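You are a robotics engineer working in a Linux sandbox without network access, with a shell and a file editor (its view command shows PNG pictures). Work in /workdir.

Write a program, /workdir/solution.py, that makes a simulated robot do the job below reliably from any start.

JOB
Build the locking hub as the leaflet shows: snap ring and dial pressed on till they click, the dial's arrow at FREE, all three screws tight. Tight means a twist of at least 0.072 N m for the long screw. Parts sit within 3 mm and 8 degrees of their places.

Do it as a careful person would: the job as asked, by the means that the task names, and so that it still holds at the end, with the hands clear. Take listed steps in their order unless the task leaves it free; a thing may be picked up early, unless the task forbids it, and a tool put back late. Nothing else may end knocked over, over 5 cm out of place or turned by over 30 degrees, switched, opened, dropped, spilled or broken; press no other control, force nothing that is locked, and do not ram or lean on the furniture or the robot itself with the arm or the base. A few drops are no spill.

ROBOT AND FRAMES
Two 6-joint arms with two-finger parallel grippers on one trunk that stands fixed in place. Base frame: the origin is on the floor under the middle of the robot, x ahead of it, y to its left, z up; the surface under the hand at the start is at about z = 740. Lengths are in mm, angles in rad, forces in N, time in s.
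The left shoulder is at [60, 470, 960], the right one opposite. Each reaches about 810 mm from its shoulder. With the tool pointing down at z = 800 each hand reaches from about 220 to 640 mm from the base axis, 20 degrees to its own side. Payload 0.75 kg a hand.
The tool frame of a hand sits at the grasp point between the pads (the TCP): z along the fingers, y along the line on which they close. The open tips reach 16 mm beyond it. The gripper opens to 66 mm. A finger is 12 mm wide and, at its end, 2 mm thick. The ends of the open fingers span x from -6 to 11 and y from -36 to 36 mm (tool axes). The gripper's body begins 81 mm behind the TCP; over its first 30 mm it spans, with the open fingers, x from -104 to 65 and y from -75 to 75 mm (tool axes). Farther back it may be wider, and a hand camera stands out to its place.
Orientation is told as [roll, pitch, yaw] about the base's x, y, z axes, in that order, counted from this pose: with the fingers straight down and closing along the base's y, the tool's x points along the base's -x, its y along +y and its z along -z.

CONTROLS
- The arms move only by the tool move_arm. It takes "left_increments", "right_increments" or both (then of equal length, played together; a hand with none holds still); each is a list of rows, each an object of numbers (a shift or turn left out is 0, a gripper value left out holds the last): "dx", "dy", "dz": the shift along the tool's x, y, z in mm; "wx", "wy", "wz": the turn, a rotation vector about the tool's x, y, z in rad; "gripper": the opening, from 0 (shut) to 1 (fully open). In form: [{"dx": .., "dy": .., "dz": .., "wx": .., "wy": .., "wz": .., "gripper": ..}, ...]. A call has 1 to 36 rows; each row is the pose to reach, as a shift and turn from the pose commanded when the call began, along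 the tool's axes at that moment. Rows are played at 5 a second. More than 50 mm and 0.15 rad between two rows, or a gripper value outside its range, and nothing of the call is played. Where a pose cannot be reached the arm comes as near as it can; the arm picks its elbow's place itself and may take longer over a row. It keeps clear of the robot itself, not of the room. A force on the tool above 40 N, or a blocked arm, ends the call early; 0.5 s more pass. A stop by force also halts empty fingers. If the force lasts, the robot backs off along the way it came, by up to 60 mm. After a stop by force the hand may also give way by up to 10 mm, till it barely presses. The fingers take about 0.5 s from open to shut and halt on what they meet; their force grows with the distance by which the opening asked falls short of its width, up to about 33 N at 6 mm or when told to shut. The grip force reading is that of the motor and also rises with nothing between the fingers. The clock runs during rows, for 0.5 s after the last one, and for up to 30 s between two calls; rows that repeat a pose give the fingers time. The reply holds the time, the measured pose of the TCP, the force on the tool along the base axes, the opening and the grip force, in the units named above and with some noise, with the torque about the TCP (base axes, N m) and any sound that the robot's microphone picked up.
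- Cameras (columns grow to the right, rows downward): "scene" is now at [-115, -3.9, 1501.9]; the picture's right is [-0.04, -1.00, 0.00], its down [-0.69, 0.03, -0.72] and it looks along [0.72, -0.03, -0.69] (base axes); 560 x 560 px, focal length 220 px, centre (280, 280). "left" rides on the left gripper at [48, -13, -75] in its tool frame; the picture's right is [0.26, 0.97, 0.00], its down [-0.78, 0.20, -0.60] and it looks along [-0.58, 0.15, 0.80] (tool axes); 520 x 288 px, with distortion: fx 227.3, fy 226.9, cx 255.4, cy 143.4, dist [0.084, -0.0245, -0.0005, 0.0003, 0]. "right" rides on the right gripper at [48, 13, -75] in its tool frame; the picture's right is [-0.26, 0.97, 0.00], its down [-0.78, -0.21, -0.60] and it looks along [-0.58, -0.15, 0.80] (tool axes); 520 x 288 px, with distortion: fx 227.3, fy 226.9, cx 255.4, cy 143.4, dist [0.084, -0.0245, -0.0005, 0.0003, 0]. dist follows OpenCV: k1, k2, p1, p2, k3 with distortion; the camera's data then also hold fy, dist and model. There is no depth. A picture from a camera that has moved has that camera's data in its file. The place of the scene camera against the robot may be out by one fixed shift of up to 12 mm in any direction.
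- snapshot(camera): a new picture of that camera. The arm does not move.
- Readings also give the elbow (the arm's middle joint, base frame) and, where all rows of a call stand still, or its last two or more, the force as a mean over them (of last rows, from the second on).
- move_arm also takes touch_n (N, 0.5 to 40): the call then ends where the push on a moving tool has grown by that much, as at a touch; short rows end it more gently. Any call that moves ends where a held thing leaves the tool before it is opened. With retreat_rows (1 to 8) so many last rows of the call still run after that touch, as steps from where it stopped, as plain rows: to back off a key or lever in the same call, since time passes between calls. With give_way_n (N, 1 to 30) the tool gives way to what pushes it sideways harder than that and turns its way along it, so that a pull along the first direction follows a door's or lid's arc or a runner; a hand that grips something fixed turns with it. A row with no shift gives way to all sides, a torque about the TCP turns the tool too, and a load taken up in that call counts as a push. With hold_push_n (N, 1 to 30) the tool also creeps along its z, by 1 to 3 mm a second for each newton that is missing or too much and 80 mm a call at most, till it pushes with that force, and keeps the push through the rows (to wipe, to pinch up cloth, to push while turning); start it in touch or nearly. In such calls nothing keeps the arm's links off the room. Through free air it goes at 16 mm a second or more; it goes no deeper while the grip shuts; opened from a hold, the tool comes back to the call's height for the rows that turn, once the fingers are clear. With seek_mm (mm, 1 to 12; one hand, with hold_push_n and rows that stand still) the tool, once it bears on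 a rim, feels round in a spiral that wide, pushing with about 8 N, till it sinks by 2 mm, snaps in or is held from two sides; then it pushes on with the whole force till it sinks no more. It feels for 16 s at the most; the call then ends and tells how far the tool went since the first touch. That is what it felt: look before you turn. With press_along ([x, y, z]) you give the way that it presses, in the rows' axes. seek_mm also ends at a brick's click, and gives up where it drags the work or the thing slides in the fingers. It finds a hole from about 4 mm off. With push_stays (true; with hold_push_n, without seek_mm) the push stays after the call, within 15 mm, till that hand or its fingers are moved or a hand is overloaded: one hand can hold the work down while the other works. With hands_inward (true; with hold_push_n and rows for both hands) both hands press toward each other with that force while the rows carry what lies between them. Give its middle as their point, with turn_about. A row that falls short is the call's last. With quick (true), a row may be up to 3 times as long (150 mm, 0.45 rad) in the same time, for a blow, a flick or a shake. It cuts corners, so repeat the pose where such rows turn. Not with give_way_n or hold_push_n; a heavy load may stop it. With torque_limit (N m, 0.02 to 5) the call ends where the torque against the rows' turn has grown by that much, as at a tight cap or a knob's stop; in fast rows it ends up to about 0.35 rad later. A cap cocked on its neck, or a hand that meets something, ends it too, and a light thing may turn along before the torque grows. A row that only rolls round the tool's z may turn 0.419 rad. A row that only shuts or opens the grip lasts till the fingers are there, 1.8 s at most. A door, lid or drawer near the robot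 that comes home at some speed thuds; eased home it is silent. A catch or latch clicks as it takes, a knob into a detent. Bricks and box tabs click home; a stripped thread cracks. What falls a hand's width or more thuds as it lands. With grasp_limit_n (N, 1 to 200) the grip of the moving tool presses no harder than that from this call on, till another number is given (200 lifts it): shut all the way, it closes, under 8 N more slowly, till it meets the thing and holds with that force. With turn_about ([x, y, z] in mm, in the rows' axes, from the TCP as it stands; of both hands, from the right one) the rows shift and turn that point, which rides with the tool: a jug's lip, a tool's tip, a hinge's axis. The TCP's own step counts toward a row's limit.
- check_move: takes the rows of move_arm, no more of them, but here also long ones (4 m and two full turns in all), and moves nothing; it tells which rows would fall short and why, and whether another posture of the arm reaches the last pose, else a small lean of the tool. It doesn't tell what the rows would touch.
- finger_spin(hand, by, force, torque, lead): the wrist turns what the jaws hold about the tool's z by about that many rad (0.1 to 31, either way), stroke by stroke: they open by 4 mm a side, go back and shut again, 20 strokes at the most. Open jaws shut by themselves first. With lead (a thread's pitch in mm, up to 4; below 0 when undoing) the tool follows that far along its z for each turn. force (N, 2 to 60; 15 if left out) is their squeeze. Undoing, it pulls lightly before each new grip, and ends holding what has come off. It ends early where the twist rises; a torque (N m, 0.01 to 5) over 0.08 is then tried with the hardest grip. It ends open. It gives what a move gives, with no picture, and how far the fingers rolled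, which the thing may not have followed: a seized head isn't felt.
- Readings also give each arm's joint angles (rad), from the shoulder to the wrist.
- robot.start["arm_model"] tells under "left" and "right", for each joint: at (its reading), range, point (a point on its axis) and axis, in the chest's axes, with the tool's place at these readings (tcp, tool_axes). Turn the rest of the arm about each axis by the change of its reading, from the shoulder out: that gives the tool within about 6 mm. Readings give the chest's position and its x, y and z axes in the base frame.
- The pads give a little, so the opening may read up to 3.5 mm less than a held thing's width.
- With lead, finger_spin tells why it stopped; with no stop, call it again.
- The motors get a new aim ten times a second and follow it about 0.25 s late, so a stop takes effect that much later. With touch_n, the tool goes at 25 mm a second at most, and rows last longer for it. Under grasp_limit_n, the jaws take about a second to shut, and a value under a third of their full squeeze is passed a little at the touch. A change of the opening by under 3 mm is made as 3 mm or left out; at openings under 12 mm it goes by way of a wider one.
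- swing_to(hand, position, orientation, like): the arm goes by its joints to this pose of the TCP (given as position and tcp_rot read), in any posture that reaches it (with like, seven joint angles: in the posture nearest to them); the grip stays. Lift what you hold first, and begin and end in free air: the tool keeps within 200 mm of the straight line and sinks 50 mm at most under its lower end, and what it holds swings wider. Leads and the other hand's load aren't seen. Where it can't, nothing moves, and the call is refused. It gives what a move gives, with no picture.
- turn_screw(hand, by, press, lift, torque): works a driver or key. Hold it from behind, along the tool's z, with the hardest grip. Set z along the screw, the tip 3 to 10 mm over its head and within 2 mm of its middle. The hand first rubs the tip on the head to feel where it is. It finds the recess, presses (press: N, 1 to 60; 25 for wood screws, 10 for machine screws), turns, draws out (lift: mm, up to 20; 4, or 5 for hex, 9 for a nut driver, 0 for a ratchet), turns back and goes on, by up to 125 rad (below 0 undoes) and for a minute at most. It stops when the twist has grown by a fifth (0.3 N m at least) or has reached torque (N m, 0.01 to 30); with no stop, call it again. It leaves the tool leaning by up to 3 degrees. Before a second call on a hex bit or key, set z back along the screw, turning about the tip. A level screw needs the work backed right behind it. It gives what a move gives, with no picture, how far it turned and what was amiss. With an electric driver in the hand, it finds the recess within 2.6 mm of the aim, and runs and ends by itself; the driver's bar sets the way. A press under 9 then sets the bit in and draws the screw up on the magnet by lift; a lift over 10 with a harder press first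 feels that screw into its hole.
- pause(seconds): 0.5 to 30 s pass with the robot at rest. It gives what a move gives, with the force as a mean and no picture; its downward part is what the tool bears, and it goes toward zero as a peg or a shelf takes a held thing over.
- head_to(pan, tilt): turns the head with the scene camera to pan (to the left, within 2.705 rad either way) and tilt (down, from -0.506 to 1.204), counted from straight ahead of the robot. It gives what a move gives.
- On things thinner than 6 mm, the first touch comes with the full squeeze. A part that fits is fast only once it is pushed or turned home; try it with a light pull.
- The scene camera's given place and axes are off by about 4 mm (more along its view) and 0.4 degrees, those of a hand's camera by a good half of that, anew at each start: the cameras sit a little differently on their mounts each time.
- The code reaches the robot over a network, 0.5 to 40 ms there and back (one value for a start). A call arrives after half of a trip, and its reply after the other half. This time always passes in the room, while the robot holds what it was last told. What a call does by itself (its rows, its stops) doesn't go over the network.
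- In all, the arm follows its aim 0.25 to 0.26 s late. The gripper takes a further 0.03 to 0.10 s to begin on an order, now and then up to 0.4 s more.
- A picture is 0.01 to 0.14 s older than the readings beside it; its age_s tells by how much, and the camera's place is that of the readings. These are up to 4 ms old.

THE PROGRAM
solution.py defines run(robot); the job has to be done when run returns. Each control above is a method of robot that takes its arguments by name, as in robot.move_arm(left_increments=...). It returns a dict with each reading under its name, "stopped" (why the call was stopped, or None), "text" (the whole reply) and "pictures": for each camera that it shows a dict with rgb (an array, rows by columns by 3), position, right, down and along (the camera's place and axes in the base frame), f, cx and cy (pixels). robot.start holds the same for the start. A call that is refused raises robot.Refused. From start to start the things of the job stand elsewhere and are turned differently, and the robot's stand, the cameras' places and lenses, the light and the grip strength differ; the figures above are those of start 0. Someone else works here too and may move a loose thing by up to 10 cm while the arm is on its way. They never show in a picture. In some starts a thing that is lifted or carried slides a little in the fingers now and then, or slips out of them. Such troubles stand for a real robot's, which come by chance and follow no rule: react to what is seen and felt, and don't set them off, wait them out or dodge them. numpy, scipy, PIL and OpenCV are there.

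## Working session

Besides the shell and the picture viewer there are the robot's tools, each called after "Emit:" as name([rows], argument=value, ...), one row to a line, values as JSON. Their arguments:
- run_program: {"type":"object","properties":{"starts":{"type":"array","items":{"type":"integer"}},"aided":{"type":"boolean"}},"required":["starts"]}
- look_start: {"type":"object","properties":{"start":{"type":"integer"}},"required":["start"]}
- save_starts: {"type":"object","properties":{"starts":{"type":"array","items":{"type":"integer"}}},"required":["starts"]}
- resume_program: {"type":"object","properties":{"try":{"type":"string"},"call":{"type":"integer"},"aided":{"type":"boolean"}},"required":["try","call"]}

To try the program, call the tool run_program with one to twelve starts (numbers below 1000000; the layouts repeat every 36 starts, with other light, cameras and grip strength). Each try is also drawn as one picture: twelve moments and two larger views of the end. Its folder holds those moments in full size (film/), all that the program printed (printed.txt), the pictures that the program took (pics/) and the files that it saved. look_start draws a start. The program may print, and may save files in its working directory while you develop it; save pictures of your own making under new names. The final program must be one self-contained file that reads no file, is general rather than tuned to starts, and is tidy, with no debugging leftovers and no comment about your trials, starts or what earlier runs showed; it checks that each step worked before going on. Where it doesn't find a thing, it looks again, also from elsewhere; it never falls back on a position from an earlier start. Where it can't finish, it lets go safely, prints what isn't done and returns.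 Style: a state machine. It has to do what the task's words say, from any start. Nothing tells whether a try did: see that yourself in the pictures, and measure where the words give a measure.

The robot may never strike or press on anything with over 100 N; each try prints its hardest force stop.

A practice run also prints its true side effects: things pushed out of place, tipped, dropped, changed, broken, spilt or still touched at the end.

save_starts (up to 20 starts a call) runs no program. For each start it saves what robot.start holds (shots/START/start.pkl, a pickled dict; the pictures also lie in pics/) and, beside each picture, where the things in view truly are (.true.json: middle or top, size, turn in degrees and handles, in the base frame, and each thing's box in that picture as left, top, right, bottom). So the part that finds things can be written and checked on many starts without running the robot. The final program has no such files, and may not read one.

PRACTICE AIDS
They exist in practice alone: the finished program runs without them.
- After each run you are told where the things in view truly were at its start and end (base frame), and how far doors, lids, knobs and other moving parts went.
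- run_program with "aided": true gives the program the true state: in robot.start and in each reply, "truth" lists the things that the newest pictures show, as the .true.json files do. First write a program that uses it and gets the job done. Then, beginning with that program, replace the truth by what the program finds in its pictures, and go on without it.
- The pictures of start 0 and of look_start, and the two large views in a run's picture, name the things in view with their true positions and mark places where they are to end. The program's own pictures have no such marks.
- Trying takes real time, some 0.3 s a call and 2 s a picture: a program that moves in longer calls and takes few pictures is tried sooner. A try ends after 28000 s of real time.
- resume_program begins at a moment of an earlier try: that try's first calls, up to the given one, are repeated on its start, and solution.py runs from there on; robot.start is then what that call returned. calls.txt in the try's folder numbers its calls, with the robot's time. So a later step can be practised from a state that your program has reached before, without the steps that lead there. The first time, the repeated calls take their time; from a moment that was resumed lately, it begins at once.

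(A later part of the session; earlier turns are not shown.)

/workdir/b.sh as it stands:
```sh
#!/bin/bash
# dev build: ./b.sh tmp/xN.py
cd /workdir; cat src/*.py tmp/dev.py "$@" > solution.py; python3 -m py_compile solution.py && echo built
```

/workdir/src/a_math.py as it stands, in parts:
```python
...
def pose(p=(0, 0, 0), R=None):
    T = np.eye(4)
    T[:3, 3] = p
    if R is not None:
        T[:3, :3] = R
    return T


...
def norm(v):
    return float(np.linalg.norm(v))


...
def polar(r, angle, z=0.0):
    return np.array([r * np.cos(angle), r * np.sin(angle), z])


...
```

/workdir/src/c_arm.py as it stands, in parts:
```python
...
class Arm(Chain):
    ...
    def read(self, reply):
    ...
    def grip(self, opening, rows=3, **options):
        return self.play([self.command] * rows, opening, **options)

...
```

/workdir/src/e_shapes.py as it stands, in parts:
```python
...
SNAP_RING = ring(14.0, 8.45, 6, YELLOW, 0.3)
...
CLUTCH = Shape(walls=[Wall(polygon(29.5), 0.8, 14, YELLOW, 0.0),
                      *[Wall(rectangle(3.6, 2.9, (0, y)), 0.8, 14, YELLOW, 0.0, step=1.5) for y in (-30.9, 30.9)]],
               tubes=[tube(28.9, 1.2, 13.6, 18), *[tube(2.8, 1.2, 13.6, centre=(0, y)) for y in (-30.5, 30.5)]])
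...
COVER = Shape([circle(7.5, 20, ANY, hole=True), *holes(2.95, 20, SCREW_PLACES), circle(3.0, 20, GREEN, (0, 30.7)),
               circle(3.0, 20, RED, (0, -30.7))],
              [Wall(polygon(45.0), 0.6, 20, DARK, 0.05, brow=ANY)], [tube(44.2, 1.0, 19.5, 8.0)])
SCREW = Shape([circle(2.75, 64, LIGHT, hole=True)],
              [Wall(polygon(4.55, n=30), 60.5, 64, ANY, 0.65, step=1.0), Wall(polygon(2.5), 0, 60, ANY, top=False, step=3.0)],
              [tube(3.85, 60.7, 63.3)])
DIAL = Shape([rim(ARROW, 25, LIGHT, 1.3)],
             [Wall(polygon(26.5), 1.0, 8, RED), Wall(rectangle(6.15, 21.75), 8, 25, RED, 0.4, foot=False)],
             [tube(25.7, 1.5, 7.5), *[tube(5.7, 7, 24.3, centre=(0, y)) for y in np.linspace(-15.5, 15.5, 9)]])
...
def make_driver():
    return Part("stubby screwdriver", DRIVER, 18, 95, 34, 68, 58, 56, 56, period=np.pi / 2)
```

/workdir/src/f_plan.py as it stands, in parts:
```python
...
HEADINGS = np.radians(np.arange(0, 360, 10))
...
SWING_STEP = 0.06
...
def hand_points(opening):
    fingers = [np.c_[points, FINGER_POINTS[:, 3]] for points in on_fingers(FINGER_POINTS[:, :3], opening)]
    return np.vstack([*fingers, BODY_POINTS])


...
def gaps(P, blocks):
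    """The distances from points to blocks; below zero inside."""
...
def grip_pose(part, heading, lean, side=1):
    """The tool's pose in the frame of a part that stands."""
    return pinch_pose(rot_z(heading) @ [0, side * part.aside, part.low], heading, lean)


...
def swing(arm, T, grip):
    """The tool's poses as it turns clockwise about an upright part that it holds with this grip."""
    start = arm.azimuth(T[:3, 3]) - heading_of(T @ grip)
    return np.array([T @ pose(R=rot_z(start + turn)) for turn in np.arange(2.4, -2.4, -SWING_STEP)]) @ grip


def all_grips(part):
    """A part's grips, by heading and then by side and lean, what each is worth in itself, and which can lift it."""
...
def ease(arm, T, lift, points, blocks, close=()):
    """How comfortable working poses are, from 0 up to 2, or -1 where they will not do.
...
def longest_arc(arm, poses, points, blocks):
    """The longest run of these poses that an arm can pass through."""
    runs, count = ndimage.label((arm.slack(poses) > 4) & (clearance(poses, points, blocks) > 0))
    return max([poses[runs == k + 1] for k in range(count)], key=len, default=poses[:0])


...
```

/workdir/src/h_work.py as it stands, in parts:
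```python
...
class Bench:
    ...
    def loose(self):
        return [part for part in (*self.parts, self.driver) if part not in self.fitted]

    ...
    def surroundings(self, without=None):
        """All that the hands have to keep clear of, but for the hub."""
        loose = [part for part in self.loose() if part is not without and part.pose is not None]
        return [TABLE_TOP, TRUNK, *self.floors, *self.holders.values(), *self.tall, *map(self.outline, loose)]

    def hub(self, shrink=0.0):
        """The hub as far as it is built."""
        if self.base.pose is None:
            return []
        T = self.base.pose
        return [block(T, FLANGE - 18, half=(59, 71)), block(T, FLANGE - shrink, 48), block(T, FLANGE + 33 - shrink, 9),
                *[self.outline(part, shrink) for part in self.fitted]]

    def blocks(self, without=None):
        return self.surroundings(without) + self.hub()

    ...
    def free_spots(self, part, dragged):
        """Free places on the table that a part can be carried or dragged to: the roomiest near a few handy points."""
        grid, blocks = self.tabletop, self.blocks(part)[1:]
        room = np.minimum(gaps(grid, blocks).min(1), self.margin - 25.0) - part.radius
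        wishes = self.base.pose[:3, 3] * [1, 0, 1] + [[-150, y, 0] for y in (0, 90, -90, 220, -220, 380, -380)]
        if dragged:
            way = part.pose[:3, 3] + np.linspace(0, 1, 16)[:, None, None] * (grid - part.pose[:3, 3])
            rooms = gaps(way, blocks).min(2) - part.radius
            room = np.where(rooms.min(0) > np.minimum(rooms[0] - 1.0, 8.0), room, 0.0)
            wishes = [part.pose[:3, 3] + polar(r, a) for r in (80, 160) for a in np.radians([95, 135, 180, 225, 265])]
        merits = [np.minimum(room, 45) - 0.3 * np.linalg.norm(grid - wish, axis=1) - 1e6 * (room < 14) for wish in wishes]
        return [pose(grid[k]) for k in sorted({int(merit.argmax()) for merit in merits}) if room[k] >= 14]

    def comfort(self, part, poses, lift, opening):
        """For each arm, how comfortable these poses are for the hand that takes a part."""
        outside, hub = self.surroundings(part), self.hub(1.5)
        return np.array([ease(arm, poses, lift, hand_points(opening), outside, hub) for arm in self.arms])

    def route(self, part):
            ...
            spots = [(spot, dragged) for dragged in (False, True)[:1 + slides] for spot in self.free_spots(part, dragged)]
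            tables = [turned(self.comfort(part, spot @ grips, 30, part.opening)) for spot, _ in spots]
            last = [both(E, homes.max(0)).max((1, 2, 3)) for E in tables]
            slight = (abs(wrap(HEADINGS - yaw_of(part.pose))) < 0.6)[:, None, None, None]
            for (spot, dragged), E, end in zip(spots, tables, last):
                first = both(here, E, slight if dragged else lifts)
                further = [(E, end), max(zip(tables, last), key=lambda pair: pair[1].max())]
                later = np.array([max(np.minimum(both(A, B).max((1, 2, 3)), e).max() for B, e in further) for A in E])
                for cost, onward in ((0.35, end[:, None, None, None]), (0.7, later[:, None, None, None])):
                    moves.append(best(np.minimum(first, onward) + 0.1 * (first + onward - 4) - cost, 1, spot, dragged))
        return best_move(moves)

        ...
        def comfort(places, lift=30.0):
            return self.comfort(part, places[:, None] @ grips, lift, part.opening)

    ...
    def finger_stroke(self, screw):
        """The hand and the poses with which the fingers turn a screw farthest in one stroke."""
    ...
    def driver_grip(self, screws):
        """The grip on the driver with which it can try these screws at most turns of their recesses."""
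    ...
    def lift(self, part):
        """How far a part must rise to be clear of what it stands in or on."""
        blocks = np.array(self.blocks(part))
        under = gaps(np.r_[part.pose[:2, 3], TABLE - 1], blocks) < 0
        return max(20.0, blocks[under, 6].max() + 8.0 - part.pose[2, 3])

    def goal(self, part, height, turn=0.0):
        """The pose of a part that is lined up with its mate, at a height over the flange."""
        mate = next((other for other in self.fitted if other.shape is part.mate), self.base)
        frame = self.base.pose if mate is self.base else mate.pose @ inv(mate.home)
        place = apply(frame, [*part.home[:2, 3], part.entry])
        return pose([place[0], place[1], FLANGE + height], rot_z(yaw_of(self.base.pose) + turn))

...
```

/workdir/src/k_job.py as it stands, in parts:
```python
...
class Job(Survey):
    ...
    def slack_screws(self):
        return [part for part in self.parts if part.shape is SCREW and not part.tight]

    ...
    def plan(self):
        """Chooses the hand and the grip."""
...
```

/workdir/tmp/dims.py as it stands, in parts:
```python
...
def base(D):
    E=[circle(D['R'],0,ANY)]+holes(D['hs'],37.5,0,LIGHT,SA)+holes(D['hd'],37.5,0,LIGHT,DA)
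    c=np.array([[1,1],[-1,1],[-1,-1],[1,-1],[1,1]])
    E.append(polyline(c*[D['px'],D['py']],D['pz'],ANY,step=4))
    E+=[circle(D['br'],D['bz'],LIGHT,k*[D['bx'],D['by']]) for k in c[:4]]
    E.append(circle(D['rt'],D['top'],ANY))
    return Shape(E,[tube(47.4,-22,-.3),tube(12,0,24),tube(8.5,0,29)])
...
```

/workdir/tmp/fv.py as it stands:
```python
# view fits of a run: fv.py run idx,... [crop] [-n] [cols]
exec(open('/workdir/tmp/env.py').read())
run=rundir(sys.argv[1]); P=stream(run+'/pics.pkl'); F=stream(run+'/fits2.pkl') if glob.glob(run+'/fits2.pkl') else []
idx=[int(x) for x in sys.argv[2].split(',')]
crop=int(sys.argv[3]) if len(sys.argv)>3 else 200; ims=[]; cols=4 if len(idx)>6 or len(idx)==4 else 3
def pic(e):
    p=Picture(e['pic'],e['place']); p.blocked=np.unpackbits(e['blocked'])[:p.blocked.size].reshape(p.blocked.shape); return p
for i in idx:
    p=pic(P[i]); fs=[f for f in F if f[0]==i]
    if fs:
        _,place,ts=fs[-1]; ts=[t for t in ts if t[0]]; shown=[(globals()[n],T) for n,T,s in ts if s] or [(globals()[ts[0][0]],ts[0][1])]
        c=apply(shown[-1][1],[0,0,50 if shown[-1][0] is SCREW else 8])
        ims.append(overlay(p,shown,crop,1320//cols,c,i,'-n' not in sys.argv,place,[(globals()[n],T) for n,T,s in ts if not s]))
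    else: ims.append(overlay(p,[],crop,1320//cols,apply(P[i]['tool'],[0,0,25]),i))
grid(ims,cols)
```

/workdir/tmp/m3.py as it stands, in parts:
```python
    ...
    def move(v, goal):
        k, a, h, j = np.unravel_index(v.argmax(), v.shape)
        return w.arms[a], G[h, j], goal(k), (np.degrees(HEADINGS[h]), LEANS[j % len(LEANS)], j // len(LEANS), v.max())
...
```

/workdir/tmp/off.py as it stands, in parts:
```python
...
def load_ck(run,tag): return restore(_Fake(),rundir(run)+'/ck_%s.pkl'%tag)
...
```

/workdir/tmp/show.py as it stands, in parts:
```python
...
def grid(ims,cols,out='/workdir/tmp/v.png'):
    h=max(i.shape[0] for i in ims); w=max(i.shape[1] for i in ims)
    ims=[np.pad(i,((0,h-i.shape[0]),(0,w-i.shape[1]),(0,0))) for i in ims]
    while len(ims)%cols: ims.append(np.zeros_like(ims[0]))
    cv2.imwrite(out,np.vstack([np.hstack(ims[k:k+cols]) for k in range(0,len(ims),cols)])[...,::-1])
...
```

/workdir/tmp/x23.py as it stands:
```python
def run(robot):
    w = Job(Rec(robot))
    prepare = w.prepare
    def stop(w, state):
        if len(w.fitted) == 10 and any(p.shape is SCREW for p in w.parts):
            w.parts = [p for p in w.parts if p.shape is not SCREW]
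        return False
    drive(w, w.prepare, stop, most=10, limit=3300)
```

```bash
cd /workdir; sed -n 510,560p runs/045_start3/dbg.txt | grep -v "calibrated\|  hub \|push \|TEXT" | cut -c1-170 | grep "pic" | head -14; sed -n 1,94p src/d_fit.py | sed -n 1,94p | grep -v '^$'
```

```text
  first pic 170 score 0.83 [ 3.7 -7.8  2.8  0.2 -0.6  7.9] TRUE 598 -251 z745..843 yaw -9 tilt 84
  second pic 171 score [0.81 0.75] [-1.   1.3  1.1  0.   0.2 -2.8] [ 601.44 -253.61  746.89]
  hand pics [172] part [0.72] hub [] w 30.9 slid [ 0.7  1.4  1.   1.3 -0.1 -0.5]
  hand pics [176, 174, 177] part [0.64 0.84 0.74] hub [0.   0.84 0.78 0.   0.49 0.39 0.   0.   0.   0.   0.77 0.69 0.   0.77 0.69] w 30.9 slid [-0.9  0.2 -0.3  0.   0.9 -
  hand pics [180, 178, 181] part [0.67 0.7  0.85] hub [0.   0.78 0.88 0.   0.41 0.52 0.   0.   0.   0.   0.72 0.8  0.54 0.69 0.79] w 30.9 slid [ 0.1 -0.1 -0.1 -0.1 -0.1  
  hand pics [186, 184, 187] part [0.53 0.68 0.43] hub [0.   0.81 0.81 0.   0.68 0.56 0.   0.   0.   0.   0.58 0.66 0.   0.7  0.7 ] w 30.9 slid [-0.2  1.1  0.7  0.9 -0.8 -
  hand pics [190, 188, 191] part [0.68 0.7  0.57] hub [0.   0.79 0.86 0.   0.59 0.63 0.   0.   0.   0.   0.57 0.59 0.   0.7  0.75] w 30.9 slid [ 5.4 -1.3 -0.1 -1.  -3.5 -
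  hand pics [194, 192, 195] part [0.18 0.44 0.2 ] hub [0.   0.84 0.8  0.   0.63 0.55 0.   0.   0.   0.   0.53 0.55 0.   0.76 0.72] w 31.0 slid [-1.9 -1.4  1.  -0.9  0.8  
# ---------------------------------------------------------------- shapes and their fitting
#
# An edge sample is a row of four vectors: its point, the direction of the edge, the direction that
# leads off the face that it bounds, and the tone by which that face stands out from what is beside it.
def polygon(radius, centre=(0, 0), n=None):
    """Corners that run anticlockwise round a circle and close on the first."""
    n = n or int(np.clip(2.6 * radius, 16, 110))
    angles = np.arange(n + 1) * 2 * np.pi / n
    return np.c_[np.cos(angles), np.sin(angles)] * radius / np.cos(np.pi / n) + centre[:2]
def rounded_square(half, power=2.7):
    corners = unit(polygon(18.0))
    return corners * half / (abs(corners) ** power).sum(1, keepdims=True) ** (1 / power)
def rectangle(half_x, half_y, centre=(0, 0)):
    return np.array([[1, 1], [-1, 1], [-1, -1], [1, -1], [1, 1]]) * [half_x, half_y] + np.array(centre, float)
def segment(a, b, out, tone, n):
    a, b = np.array(a, float), np.array(b, float)
    t = (np.arange(n)[:, None] + 0.5) / n
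    return np.c_[a + t * (b - a), np.tile(np.r_[unit(b - a), out, tone], (n, 1))]
def rim(corners, z, tone, step=2.0, hole=False):
    """Level edges through corners that run anticlockwise round a face, or round a hole in it."""
    corners = np.c_[np.array(corners, float), np.full(len(corners), z)]
    return np.vstack([segment(a, b, unit(np.cross(b - a, -UP if hole else UP)), tone, max(1, int(norm(b - a) / step)))
                      for a, b in zip(corners, corners[1:])])
def circle(radius, z, tone, centre=(0, 0), hole=False):
    return rim(polygon(radius, centre), z, tone, hole=hole)
def tube(outer, z0, z1, inner=0.0, centre=(0, 0)):
    return np.array([centre[0], centre[1], outer, inner, z0, z1], float)
class Wall:
    """An upright wall round a convex solid or a bore. Which of its edges show depends on the eye."""
    def __init__(self, corners, z0, z1, tone, bevel=0.3, foot=True, top=True, brow=None, hole=False, step=2.0):
        self.corners, self.z0, self.z1, self.tone, self.hole, self.step = corners, z0, z1, tone, hole, step
        self.rims = []
        for wanted, z, way in ((foot, z0, -1), (top, z1, 1)):
            edges = rim(corners, z, tone, step, hole)
            edges[:, :3] -= bevel * (edges[:, 6:9] + way * UP)
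            self.rims += [(edges, z, way)] * wanted
        if brow is not None:
            edges = rim(corners, z1, brow, step, hole)
            edges[:, :3] -= 2 * bevel * edges[:, 6:9]
            self.rims.append((edges, z1, -1))
    def outline(self, eye):
        found = [edges[(((eye - edges[:, :3]) * edges[:, 6:9]).sum(1) > 0) != ((eye[2] - z) * way > 0)]
                 for edges, z, way in self.rims]
        to = self.corners[:-1] - eye[:2]
        middle = to.mean(0)
        bearing = np.arctan2(to @ [-middle[1], middle[0]], to @ middle)
        if not self.hole and np.ptp(bearing) < 2.2:
            for k, side in ((bearing.argmax(), 1), (bearing.argmin(), -1)):
                found.append(segment([*self.corners[k], self.z0 + 1], [*self.corners[k], self.z1 - 1],
                                     side * unit(np.cross(UP, [*to[k], 0])), self.tone,
                                     int(max(3, 1.5 * (self.z1 - self.z0) / self.step))))
        return found
class Shape:
    """A thing's fixed edges, its walls, and the tubes by which it hides what lies behind it."""
    def __init__(self, edges=(), walls=(), tubes=()):
        self.edges, self.walls, self.tubes = list(edges), list(walls), np.array(tubes).reshape(-1, 6)
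    def outline(self, eye):
        edges = np.vstack([np.zeros((0, 12)), *self.edges, *(e for wall in self.walls for e in wall.outline(eye))])
        return edges[~self.hides(edges[:, :3], eye)]
    def hides(self, P, eye):
        """Which points cannot be seen from the eye."""
        x, y, outer, inner, z0, z1 = self.tubes.T
        ray = unit(eye - P)[:, :, None]
        climb = np.where(abs(ray[:, 2]) < 1e-6, 1e-6, ray[:, 2])
        first, last = np.sort([(z0 - P[:, 2:]) / climb, (z1 - P[:, 2:]) / climb], 0)
        first, u, v = np.maximum(first, 0.5), P[:, :1] - x, P[:, 1:2] - y
        nearest = np.clip(-(u * ray[:, 0] + v * ray[:, 1]) / (1.000001 - climb ** 2), first, last)
        r = [np.hypot(u + t * ray[:, 0], v + t * ray[:, 1]) for t in (nearest, first, last)]
        return ((first < last) & (r[0] < outer) & (np.maximum(r[1], r[2]) > inner)).any(1)
```

```bash
cd /workdir; export OMP_NUM_THREADS=1 OPENBLAS_NUM_THREADS=1; sed -i 's/50 if shown\[-1\]\[0\] is SCREW else 8/50 if shown[-1][0] in (SCREW, DRIVER) else 8/' tmp/fv.py; python3 tmp/fv.py 045_start3 170,176,174,177,191,195 190; sed -n 515,630p runs/045_start3/dbg.txt | grep -v "calibrated\|  hub \|push \|TEXT\|hand pics\|approach" | cut -c1-190 | head -50
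```

```text
  width 30.9 force 32.8
== d1 call 805 t 1624 real 5851
TIGHTEN 10 arc 110 from 98 [1 1 1 1 1 1 1 1 1 1 1 1 1 1 1 1 1 1] TRUE 471 -44 z764..828 yaw -24 tilt 0
    off [-2.7 -0.1 66.9  0.4  1.2  0.1] cams [ 1.3 -2.1  2.9  0.  -0.  -0.1] [ 0.2 -0.2  0.   0.1 -0.   0. ] [ 0.1 -0.1 -0.   0.  -0.   0. ] TRUE 536 -17 z833..931 yaw 88 tilt 84
    stroke [0.5  0.28 0.79]
    off [ 0.3 -0.3 58.3 -0.4 -0.  -0.2] cams [ 1.1 -1.8  2.2  0.1 -0.1 -0.1] [-0.1 -0.2 -0.3  0.  -0.  -0. ] [0.3 0.  0.4 0.1 0.  0. ] TRUE 536 -15 z825..924 yaw 99 tilt 83
  [831] STOPPED: stopped in row 12 (right hand): the torque grew by the amount asked; the commanded pose is now the measured one
    swept from 98 to 62 tip [-1.1 -3.5 57.2] tq [0.22, -0.35, -0.09] F [-3. -2. -2.] w 30.9
  [833] STOPPED: stopped in row 3 (right hand): the torque grew by the amount asked; the commanded pose is now the measured one
    swept from 62 to 58 tip [ 0.  -0.4 57.2] tq [0.16, -0.34, -0.05] F [-2. -1. -2.] w 30.9
   tight True TRUE 532 -15 z764..828 yaw -26 tilt 0
== c13t call 836 t 1679 real 6051
TIGHTEN 11 arc 124 from 114 [1 1 1 1 1 1 1 1 1 1 1 1 1 1 1 1 1 1] TRUE 471 14 z764..828 yaw -7 tilt 0
    off [ 0.7 -0.5 75.   0.2 -1.1 -0.6] cams [ 0.1 -1.8 -0.1  0.2  0.   0. ] [-0.2 -0.2  0.1  0.   0.   0. ] [-0.1 -0.1  0.3  0.  -0.   0. ] TRUE 476 16 z843..944 yaw 138 tilt 83
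    stroke [-0.    0.29 -0.56]
    off [ 2.5 -0.5 61.  -2.1 -3.8 -0.1] cams [-2.6 -2.4  1.   0.2 -0.2  0.1] [-0.  -0.  -0.2 -0.  -0.  -0. ] [ 0.3 -0.7  1.  -0.1  0.  -0. ] TRUE 478 14 z828..929 yaw 135 tilt 82
    stroke [ 1.06  0.04 -2.23]
    off [-2.3 -5.9 48.9  0.2  0.4 -0.3] cams [ 0.4  0.   0.9  0.1  0.  -0. ] [-0.2  0.8 -0.5  0.  -0.   0. ] [-0.1 -0.2  0.2 -0.  -0.   0. ] TRUE 474 26 z819..920 yaw 202 tilt 90
    stroke [ 0.52  0.32 -3.05]
    off [ 5.9  0.8 51.5 -0.5 -6.5 -0. ] cams [-0.8  0.1  0.2 -0.  -0.   0. ] [-0.1  0.  -0.3 -0.  -0.  -0. ] [ 0.1  0.4  0.4  0.  -0.  -0. ] TRUE 468 21 z822..923 yaw 200 tilt 89
    stroke [ 0.5  -0.46 -2.84]
    off [ 5.4 -1.1 48.1 -0.3 -5.4 -0. ] cams [ 0.4  1.1  0.2 -0.   0.1 -0.1] [-0.1 -0.1 -0.4 -0.   0.   0. ] [-0.1 -0.   0.1 -0.  -0.   0. ] TRUE 467 23 z821..920 yaw 201 tilt 89
    stroke [ 0.94  0.16 -2.62]
  [889] STOPPED: stopped in row 22 (right hand): the force on the tool passed its limit at 40 N (the readings are from after the stop); the commanded pose is now the m
TROUBLE the hand was stopped on its way
   stowed TRUE 624 -250 z735..838 yaw 75 tilt 86
PLAN stubby screwdriver right worth 3.03 lean 0.60 heading 0 turn 0 None False t 1883
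  first pic 207 score 0.31 [  4.1   3.3  -1.7  -0.    0.1 -27.5] TRUE 624 -250 z735..838 yaw 75 tilt 86
```

View /workdir/tmp/v.png

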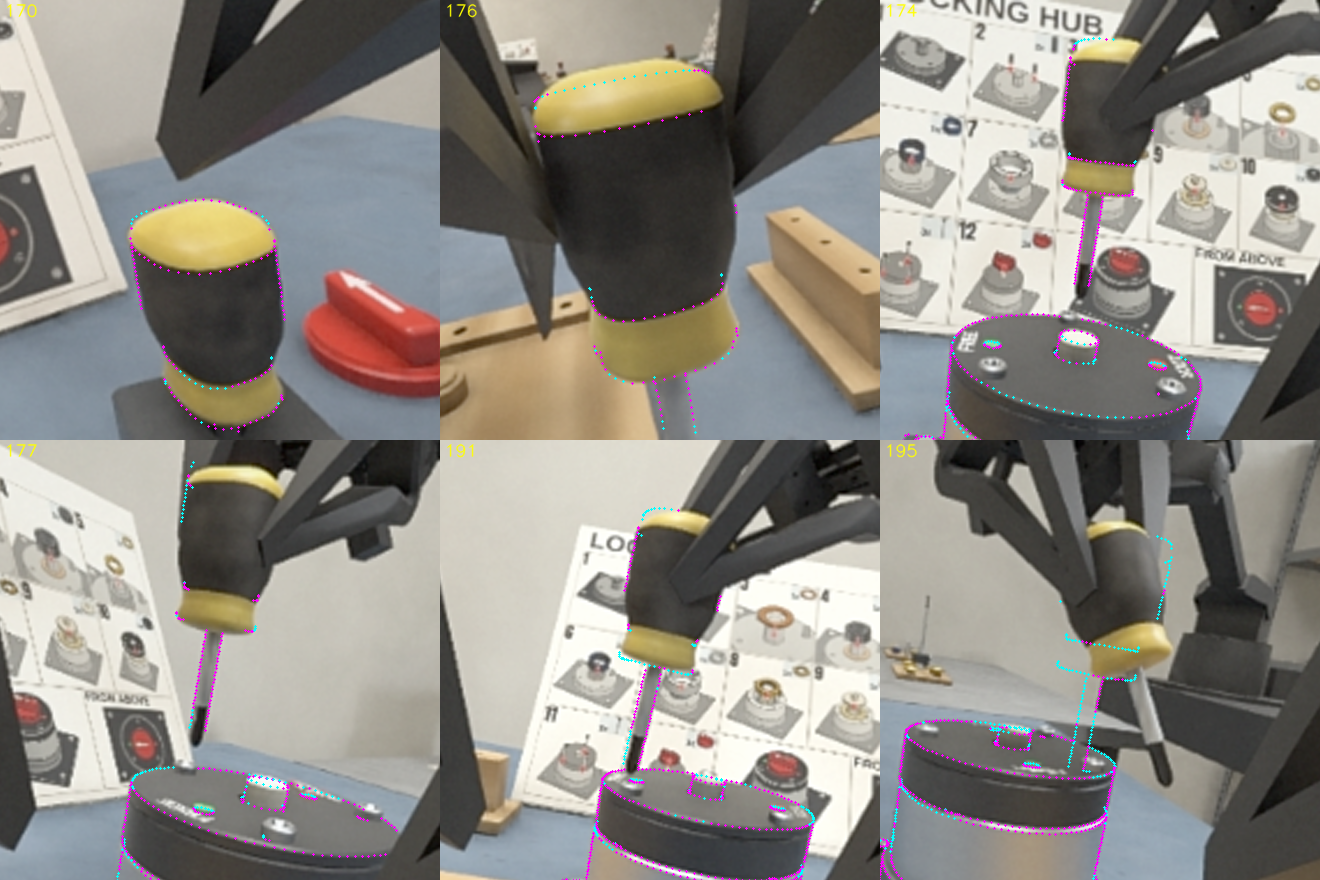

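```bash
cd /workdir; export OMP_NUM_THREADS=1 OPENBLAS_NUM_THREADS=1; sed -i 's/DRIVER, 18, 95, 34, 68, 58, 56, 56, period/DRIVER, 18, 95, 34, 68, 60, 59.5, 56, period/' src/e_shapes.py; cat tmp/off.py; cat > tmp/t6.py <<'E'
exec(open('/workdir/tmp/off.py').read())
def say(*a): pass
runs=['048_start1']+['049_start%d'%k for k in (0,2,5,6,8,10,11,13,14,17,18)]
if len(sys.argv)>1: runs=[r for r in runs if r.split('start')[1] in sys.argv[1].split(',')]
for r in runs:
    w=load_ck(r,'found'); out=[]; t0=time.time()
    for p in (*w.parts,w.driver): p.dropped=False
    w.driver.entry, w.driver.free = 60, 59.5
    for part in w.parts:
        if part.shape is DIAL:
            for s in w.slack_screws():
                arm,poses=w.finger_stroke(s); out.append('[%s%d]'%(arm.side[0],np.degrees(SWING_STEP*len(poses))))
            m=w.driver_grip(w.slack_screws()); out.append('drv %.1f lean %.1f'%(m.worth,np.arccos(-m.grip[2,2]) if m.arm else -1))
        w.part=part; s=part.name.split()[-1][:3] if part.shape not in (SNAP_RING,CLUTCH) else part.name[:3]
        for k in range(4):
            try: w.plan()
            except Trouble as t: s+=' FAIL(%d,%d)'%tuple(part.pose[:2,3]); break
            m=w.move; s+=' %s%.1f'%(m.arm.side[0],m.worth)
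            if m.place is None: break
            s+=('~' if m.dragged else '>')+'(%d,%d)'%tuple(m.place[:2,3]); part.pose=m.place
        out.append(s); part.pose=w.goal(part,part.seat,w.move.turn); w.fitted.append(part)
    print(r,w.base.pose[:2,3].round(),' | '.join(out),'%.0fs'%(time.time()-t0))
E
python3 tmp/t6.py
```

```text
# offline access to a checkpoint: w=load_ck(run,tag)
import os,sys
exec(open('/workdir/tmp/env.py').read())
os.makedirs('/tmp/off',exist_ok=True); os.chdir('/tmp/off')
exec(open('/workdir/tmp/dev.py').read())
def say(*a): print(*a)
def note(*a): pass
def note_pose(*a): pass
class _Fake: start={}; Refused=Exception
def load_ck(run,tag): return restore(_Fake(),rundir(run)+'/ck_%s.pkl'%tag)
def newpic(e):
    p=Picture(e['pic'],e['place'].copy()); p.blocked=np.unpackbits(e['blocked'])[:p.blocked.size].reshape(p.blocked.shape); p.index=-1; return p
048_start1 [447. 136.] pin l2.3 | pin l1.3>(284,68) l2.4 | was l2.3 | gea l2.3 | sna l2.3 | spr l2.3 | bod l2.3 | clu l2.1 | cam r1.8 | cov r1.6>(320,95) l2.3 | scr l2.3 | scr l2.3 | scr l2.3 | [l123] | [l123] | [l123] | drv 1.8 lean 0.9 | dia r1.3>(320,5) l1.8 12s
049_start0 [496. -66.] pin l2.1 | pin r2.2 | was l2.1 | gea r2.2 | sna r2.2 | spr l2.1 | bod r2.3 | clu r2.1 | cam r2.3 | cov r1.9 | scr l1.7 | scr l2.2 | scr l2.0 | [r113] | [r123] | [r123] | drv 4.0 lean 0.5 | dia r1.8 2s
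049_start2 [447.  89.] pin l2.3 | pin l2.1 | was l2.3 | gea l2.2 | sna l2.3 | spr l2.3 | bod l2.3 | clu r2.0 | cam r2.1 | cov l1.5 | scr l2.3 | scr l2.3 | scr l2.3 | [l123] | [l123] | [l123] | drv 3.7 lean 0.7 | dia r1.6 4s
049_start5 [498.  -9.] pin l2.2 | pin l1.2>(345,147) r2.3 | was l2.2 | gea r2.1 | sna l2.2 | spr r2.2 | bod r2.2 | clu r2.1 | cam r2.2 | cov FAIL(625,-37) | scr l2.1 | scr l2.2 | scr l2.2 | [r113] | [l120] | [r123] | drv 3.8 lean 0.8 | dia r1.7 8s
049_start6 [546.  33.] pin l2.2 | pin l1.8 | was l2.2 | gea l2.1 | sna l2.2 | spr l2.2 | bod l2.1 | clu r1.9 | cam r2.0 | cov r0.7~(440,-115) r1.1>(410,5) l1.5 | scr l2.1 | scr l2.2 | scr l2.2 | [l92] | [l120] | [l113] | drv 2.6 lean 0.9 | dia r1.3>(410,5) l1.7 7s
049_start8 [446.  37.] pin l2.3 | pin l2.3 | was l2.3 | gea l2.1 | sna l2.3 | spr l2.3 | bod r2.2 | clu r2.1 | cam r2.2 | cov r1.8 | scr l2.3 | scr l2.3 | scr l2.3 | [l123] | [l123] | [l123] | drv 3.8 lean 0.8 | dia r1.7 3s
049_start10 [502.  89.] pin l2.3 | pin l2.3 | was l2.3 | gea l2.0 | sna l2.3 | spr l2.3 | bod l2.3 | clu r1.6 | cam r1.9 | cov r0.4~(590,-85) r1.2>(365,95) l2.3 | scr l2.2 | scr l2.2 | scr l2.3 | [l120] | [l123] | [l123] | drv 2.1 lean 0.9 | dia r1.3>(365,5) l1.8 7s
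049_start11 [491.  82.] pin l2.3 | pin l2.3 | was l2.3 | gea l2.3 | sna l2.3 | spr l1.8 | bod l2.2 | clu r1.9 | cam r2.0 | cov r1.8>(365,-55) l2.1 | scr l2.2 | scr l2.3 | scr l2.3 | [l113] | [l123] | [l123] | drv 2.2 lean 0.8 | dia r1.6 5s
049_start13 [496. -62.] pin l2.1 | pin r2.1 | was r2.1 | gea l1.9 | sna r2.3 | spr r2.3 | bod r2.3 | clu r2.2 | cam r2.3 | cov r1.9 | scr l1.8 | scr l2.2 | scr l2.0 | [r120] | [r123] | [r123] | drv 4.0 lean 0.5 | dia r1.8 2s
049_start14 [493.  86.] pin l1.5 | pin l2.0 | was l2.3 | gea l2.2 | sna l2.3 | spr l2.3 | bod r2.0>(365,-40) l2.3 | clu r1.8>(365,-25) l2.2 | cam r2.0 | cov r1.5>(350,95) l2.3 | scr l2.3 | scr l2.3 | scr l2.3 | [l123] | [l123] | [l123] | drv 2.3 lean 0.9 | dia r1.3>(350,5) l1.8 7s
049_start17 [447. -66.] pin l2.2 | pin r2.3 | was l2.2 | gea r2.2 | sna l2.2 | spr r2.3 | bod r2.3 | clu r2.2 | cam r2.3 | cov r1.4~(590,-130) r2.0 | scr l2.1 | scr l2.2 | scr l2.1 | [r123] | [r123] | [r123] | drv 4.1 lean 0.3 | dia r1.8 4s
049_start18 [499. -10.] pin l2.2 | pin r2.2 | was l2.2 | gea l2.1 | sna l2.2 | spr l2.2 | bod r2.2 | clu r2.1 | cam r2.2 | cov r1.8 | scr l2.1 | scr l2.2 | scr l2.2 | [r113] | [l123] | [r123] | drv 3.8 lean 0.8 | dia r1.8 3s
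```

```bash
cd /workdir; export OMP_NUM_THREADS=1 OPENBLAS_NUM_THREADS=1; cat > tmp/t7.py <<'E'
exec(open('/workdir/tmp/off.py').read())
def say(*a): pass
runs=['048_start1']+['049_start%d'%k for k in (6,10,11,14,2)]
for r in runs:
    w=load_ck(r,'found')
    for p in (*w.parts,w.driver): p.dropped=False
    d=w.driver; d.entry, d.free = 60, 59.5
    for part in w.parts[:-1]:
        if part.shape is SCREW: part.mate=COVER
        part.pose=w.goal(part,part.seat,0); w.fitted.append(part)
    arm=w.arms[1]; blocks=w.surroundings(d)
    print(r,w.base.pose[:2,3].round(),'driver',d.pose[:3,3].round(), 'offs', arm.offsets[6:].round())
    for lean in np.arange(0.5,1.51,0.1):
        grips=np.array([grip_pose(d,h,lean) for h in HEADINGS])
        c=ease(arm,d.pose@grips,50,hand_points(d.opening),blocks,w.hub())
        arcs=[round(np.degrees(SWING_STEP*len(longest_arc(arm,swing(arm,w.goal(s,63),grips[0]),hand_points(d.span),blocks)))) for s in w.slack_screws()]
        print('   lean %.1f'%lean,'pick headings',(c>0).sum()*10,'arcs',arcs)
E
python3 tmp/t7.py | awk '/start/{print; next} {printf "%s %s/%s %s%s%s;", $2,$5,"",$7,$8,$9; if($2=="1.5") print ""}'
```

```text
048_start1 [447. 136.] driver [ 663. -150.  745.] offs [-0. -1.  8.]
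0.5 50/ [0,0,0];0.6 70/ [0,0,58];0.7 90/ [0,0,79];0.8 90/ [0,24,93];0.9 90/ [38,52,100];1.0 90/ [58,65,45];1.1 90/ [28,28,45];1.2 70/ [28,31,52];1.3 60/ [31,34,48];1.4 60/ [28,31,41];1.5 30/ [24,28,38];
049_start6 [546.  33.] driver [ 600. -279.  744.] offs [-3. -2.  4.]
0.5 190/ [0,0,52];0.6 190/ [0,0,79];0.7 180/ [0,41,93];0.8 170/ [31,65,107];0.9 160/ [58,79,113];1.0 150/ [65,41,48];1.1 140/ [31,38,52];1.2 130/ [31,41,52];1.3 120/ [38,41,52];1.4 110/ [34,38,48];1.5 90/ [28,34,41];
049_start10 [502.  89.] driver [ 568. -271.  748.] offs [ 1. -4.  9.]
0.5 230/ [0,0,10];0.6 220/ [0,0,65];0.7 200/ [0,0,86];0.8 200/ [0,45,93];0.9 190/ [45,62,103];1.0 170/ [58,72,48];1.1 150/ [28,34,52];1.2 150/ [31,38,52];1.3 130/ [34,38,48];1.4 120/ [31,34,45];1.5 100/ [24,31,38];
049_start11 [491.  82.] driver [ 625. -196.  742.] offs [ 1. -0.  4.]
0.5 130/ [0,0,58];0.6 130/ [0,0,86];0.7 140/ [0,38,100];0.8 120/ [45,65,107];0.9 110/ [58,79,52];1.0 120/ [34,34,48];1.1 120/ [28,34,48];1.2 110/ [31,38,52];1.3 90/ [38,41,52];1.4 90/ [34,34,48];1.5 70/ [31,34,45];
049_start14 [493.  86.] driver [ 481. -187.  744.] offs [-1. -0.  7.]
0.5 300/ [0,0,48];0.6 260/ [0,0,79];0.7 240/ [0,24,93];0.8 220/ [31,58,107];0.9 200/ [58,72,107];1.0 200/ [65,34,48];1.1 170/ [31,34,52];1.2 160/ [31,38,55];1.3 160/ [38,38,52];1.4 120/ [34,34,48];1.5 100/ [28,34,41];
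049_start2 [447.  89.] driver [517. -90. 745.] offs [ 1. -3.  8.]
0.5 170/ [0,0,93];0.6 170/ [0,38,107];0.7 170/ [52,65,117];0.8 150/ [72,79,120];0.9 150/ [79,93,62];1.0 150/ [41,45,55];1.1 120/ [38,41,62];1.2 120/ [45,48,58];1.3 110/ [41,45,58];1.4 50/ [41,41,55];1.5 50/ [34,38,48];
```

```bash
cd /workdir; export OMP_NUM_THREADS=1 OPENBLAS_NUM_THREADS=1; cat > tmp/t8.py <<'E'
exec(open('/workdir/tmp/off.py').read())
def say(*a): pass
w=load_ck('049_start5','found')
for p in (*w.parts,w.driver): p.dropped=False
for part in w.parts[:9]:
    part.pose=w.goal(part,part.seat,0); w.fitted.append(part)
part=w.parts[9]
for p in w.loose(): print(p.name,p.pose[:3,3].round())
print(np.round(w.blocks(part),1)[2:16])
grips,worth,lifts=all_grips(part)
here=w.comfort(part,part.pose@grips,w.lift(part)+5,part.opening)
print('here by lean',here.max(1).round(1))
print('dragged',[s[:2,3] for s in w.free_spots(part,True)]); print([s[:2,3] for s in w.free_spots(part,False)])
homes=w.comfort(part,w.goal(part,part.free)@grips,25,part.span+4); print('homes',homes.max(1).round(1))
E
python3 tmp/t8.py
```

```text
hub cover [626. -37. 740.]
long screw [629. 135. 752.]
long screw [634. 174. 752.]
long screw [638. 213. 753.]
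hub dial [ 533. -207.  739.]
stubby screwdriver [ 626. -218.  746.]
[[ 413.4  260.9   -0.6   75.   100.     0.   752. ]
 [ 453.5  318.3   -0.6   50.    14.     0.   758. ]
 [ 390.4  289.1   -0.6    0.     0.    11.   764. ]
 [ 346.3  234.6   -0.6    0.     0.     8.   764. ]
 [ 633.4  173.5   -0.1   30.    70.     0.   752. ]
 [ 633.4  173.5   -0.1   15.    60.     0.   792. ]
 [ 625.7 -218.1    0.     0.     0.    36.   780. ]
 [ 836.     2.     0.1  105.   230.     0.   793. ]
 [ 836.     2.     0.1   88.   230.     0.   846. ]
 [ 836.     2.     0.1   71.   230.     0.   899. ]
 [ 836.     2.     0.1   54.   230.     0.   952. ]
 [ 836.     2.     0.1   37.   230.     0.  1005. ]
 [ 628.7  134.7    0.     0.     0.     4.8  815.9]
 [ 633.5  174.4    0.     0.     0.     4.6  816.5]]
here by lean [[-1.  -1.  -1.  -1.  -1.  -1.  -1.  -1.  -1.  -1.  -1.  -1.  -1.  -1.  -1.  -1.  -1.  -1.  -1.  -1.  -1.  -1.  -1.  -1.  -1.  -1.  -1.  -1. ]
 [-1.  -1.  -1.  -1.  -1.  -1.  -1.  -1.  -1.  -1.   1.5  1.6  1.7  1.8 -1.  -1.  -1.  -1.  -1.  -1.  -1.  -1.  -1.   1.4  1.6  1.6  1.7  1.6]]
dragged [array([635.,  20.]), array([650., -85.]), array([650., -70.])]
[array([ 365., -115.]), array([365.,   5.]), array([365.,  80.]), array([ 380., -385.]), array([ 380., -220.]), array([380., 470.])]
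homes [[-1.  -1.  -1.   1.2  1.7  2.   2.   2.   2.   2.   2.   2.   2.   2.  -1.  -1.  -1.   1.2  1.7  2.   2.   2.   2.   2.   2.   2.   2.   2. ]
 [-1.  -1.   1.2  1.8  2.   2.   2.   2.   2.   2.   2.   2.   2.   2.  -1.  -1.   1.2  1.7  2.   2.   2.   2.   2.   2.   2.   2.   2.   2. ]]
```

```bash
cd /workdir; export OMP_NUM_THREADS=1 OPENBLAS_NUM_THREADS=1; cat > tmp/sub.py <<'E'
def sub(p, old, new):
    p='/workdir/src/'+p if '/' not in p else p
    s=open(p).read(); assert s.count(old)==1, (p, old, s.count(old)); open(p,'w').write(s.replace(old,new))
E
python3 - <<'E'
exec(open('tmp/sub.py').read())
sub('h_work.py','''        wishes = self.base.pose[:3, 3] * [1, 0, 1] + [[-150, y, 0] for y in (0, 90, -90, 220, -220, 380, -380)]
        if dragged:
            way = part.pose[:3, 3] + np.linspace(0, 1, 16)[:, None, None] * (grid - part.pose[:3, 3])
            rooms = gaps(way, blocks).min(2) - part.radius
            room = np.where(rooms.min(0) > np.minimum(rooms[0] - 1.0, 8.0), room, 0.0)
            wishes = [part.pose[:3, 3] + polar(r, a) for r in (80, 160) for a in np.radians([95, 135, 180, 225, 265])]
        merits = [np.minimum(room, 45) - 0.3 * np.linalg.norm(grid - wish, axis=1) - 1e6 * (room < 14) for wish in wishes]
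        return [pose(grid[k]) for k in sorted({int(merit.argmax()) for merit in merits}) if room[k] >= 14]
''','''        wishes = self.base.pose[:3, 3] * [1, 0, 1] + [[-150, y, 0] for y in (0, 90, -90, 220, -220, 380, -380)]
        merits = [np.minimum(room, 45) - 0.3 * np.linalg.norm(grid - wish, axis=1) - 1e6 * (room < 14) for wish in wishes]
        if dragged:
            way = part.pose[:3, 3] + np.linspace(0, 1, 24)[:, None, None] * (grid - part.pose[:3, 3])
            rooms = gaps(way, blocks).min(2) - part.radius
            barred = (rooms.min(0) < np.minimum(rooms[0] - 1.0, 7.0)) | (room < 10)
            merits = [np.minimum(room, 25) - np.linalg.norm(grid - arm.shoulder, axis=1) - 1e6 * barred
                      - cost * np.linalg.norm(grid - part.pose[:3, 3], axis=1) for arm in self.arms for cost in (0.2, 0.5, 0.7)]
        return [pose(grid[k]) for k in sorted({int(merit.argmax()) for merit in merits if merit.max() > -1e5})]

    def remoteness(self, T):
        return min(norm(T[:3, 3] - arm.shoulder) for arm in self.arms)
''')
sub('h_work.py','''                for cost, onward in ((0.35, end''','''                if dragged and self.remoteness(spot) < self.remoteness(part.pose) - 20:
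                    later = np.maximum(later, 1.2 - self.remoteness(spot) / 800)
                for cost, onward in ((0.35, end''')
E
python3 tmp/t6.py 5,6,10,17,1 | sed 's/.*| cam/cam/; s/| scr.*//'
```

```text
cam r1.8 | cov r1.6>(320,95) l2.3 
cam r2.2 | cov r1.1~(605,-115) r1.6 
cam r2.0 | cov r1.0~(410,-85) l1.5 
cam r1.9 | cov r0.5~(575,-100) r1.6~(365,-10) l2.3 
cam r2.3 | cov r1.4~(575,-130) r2.1 
```

```bash
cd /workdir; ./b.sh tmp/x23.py
```

```text
built
```

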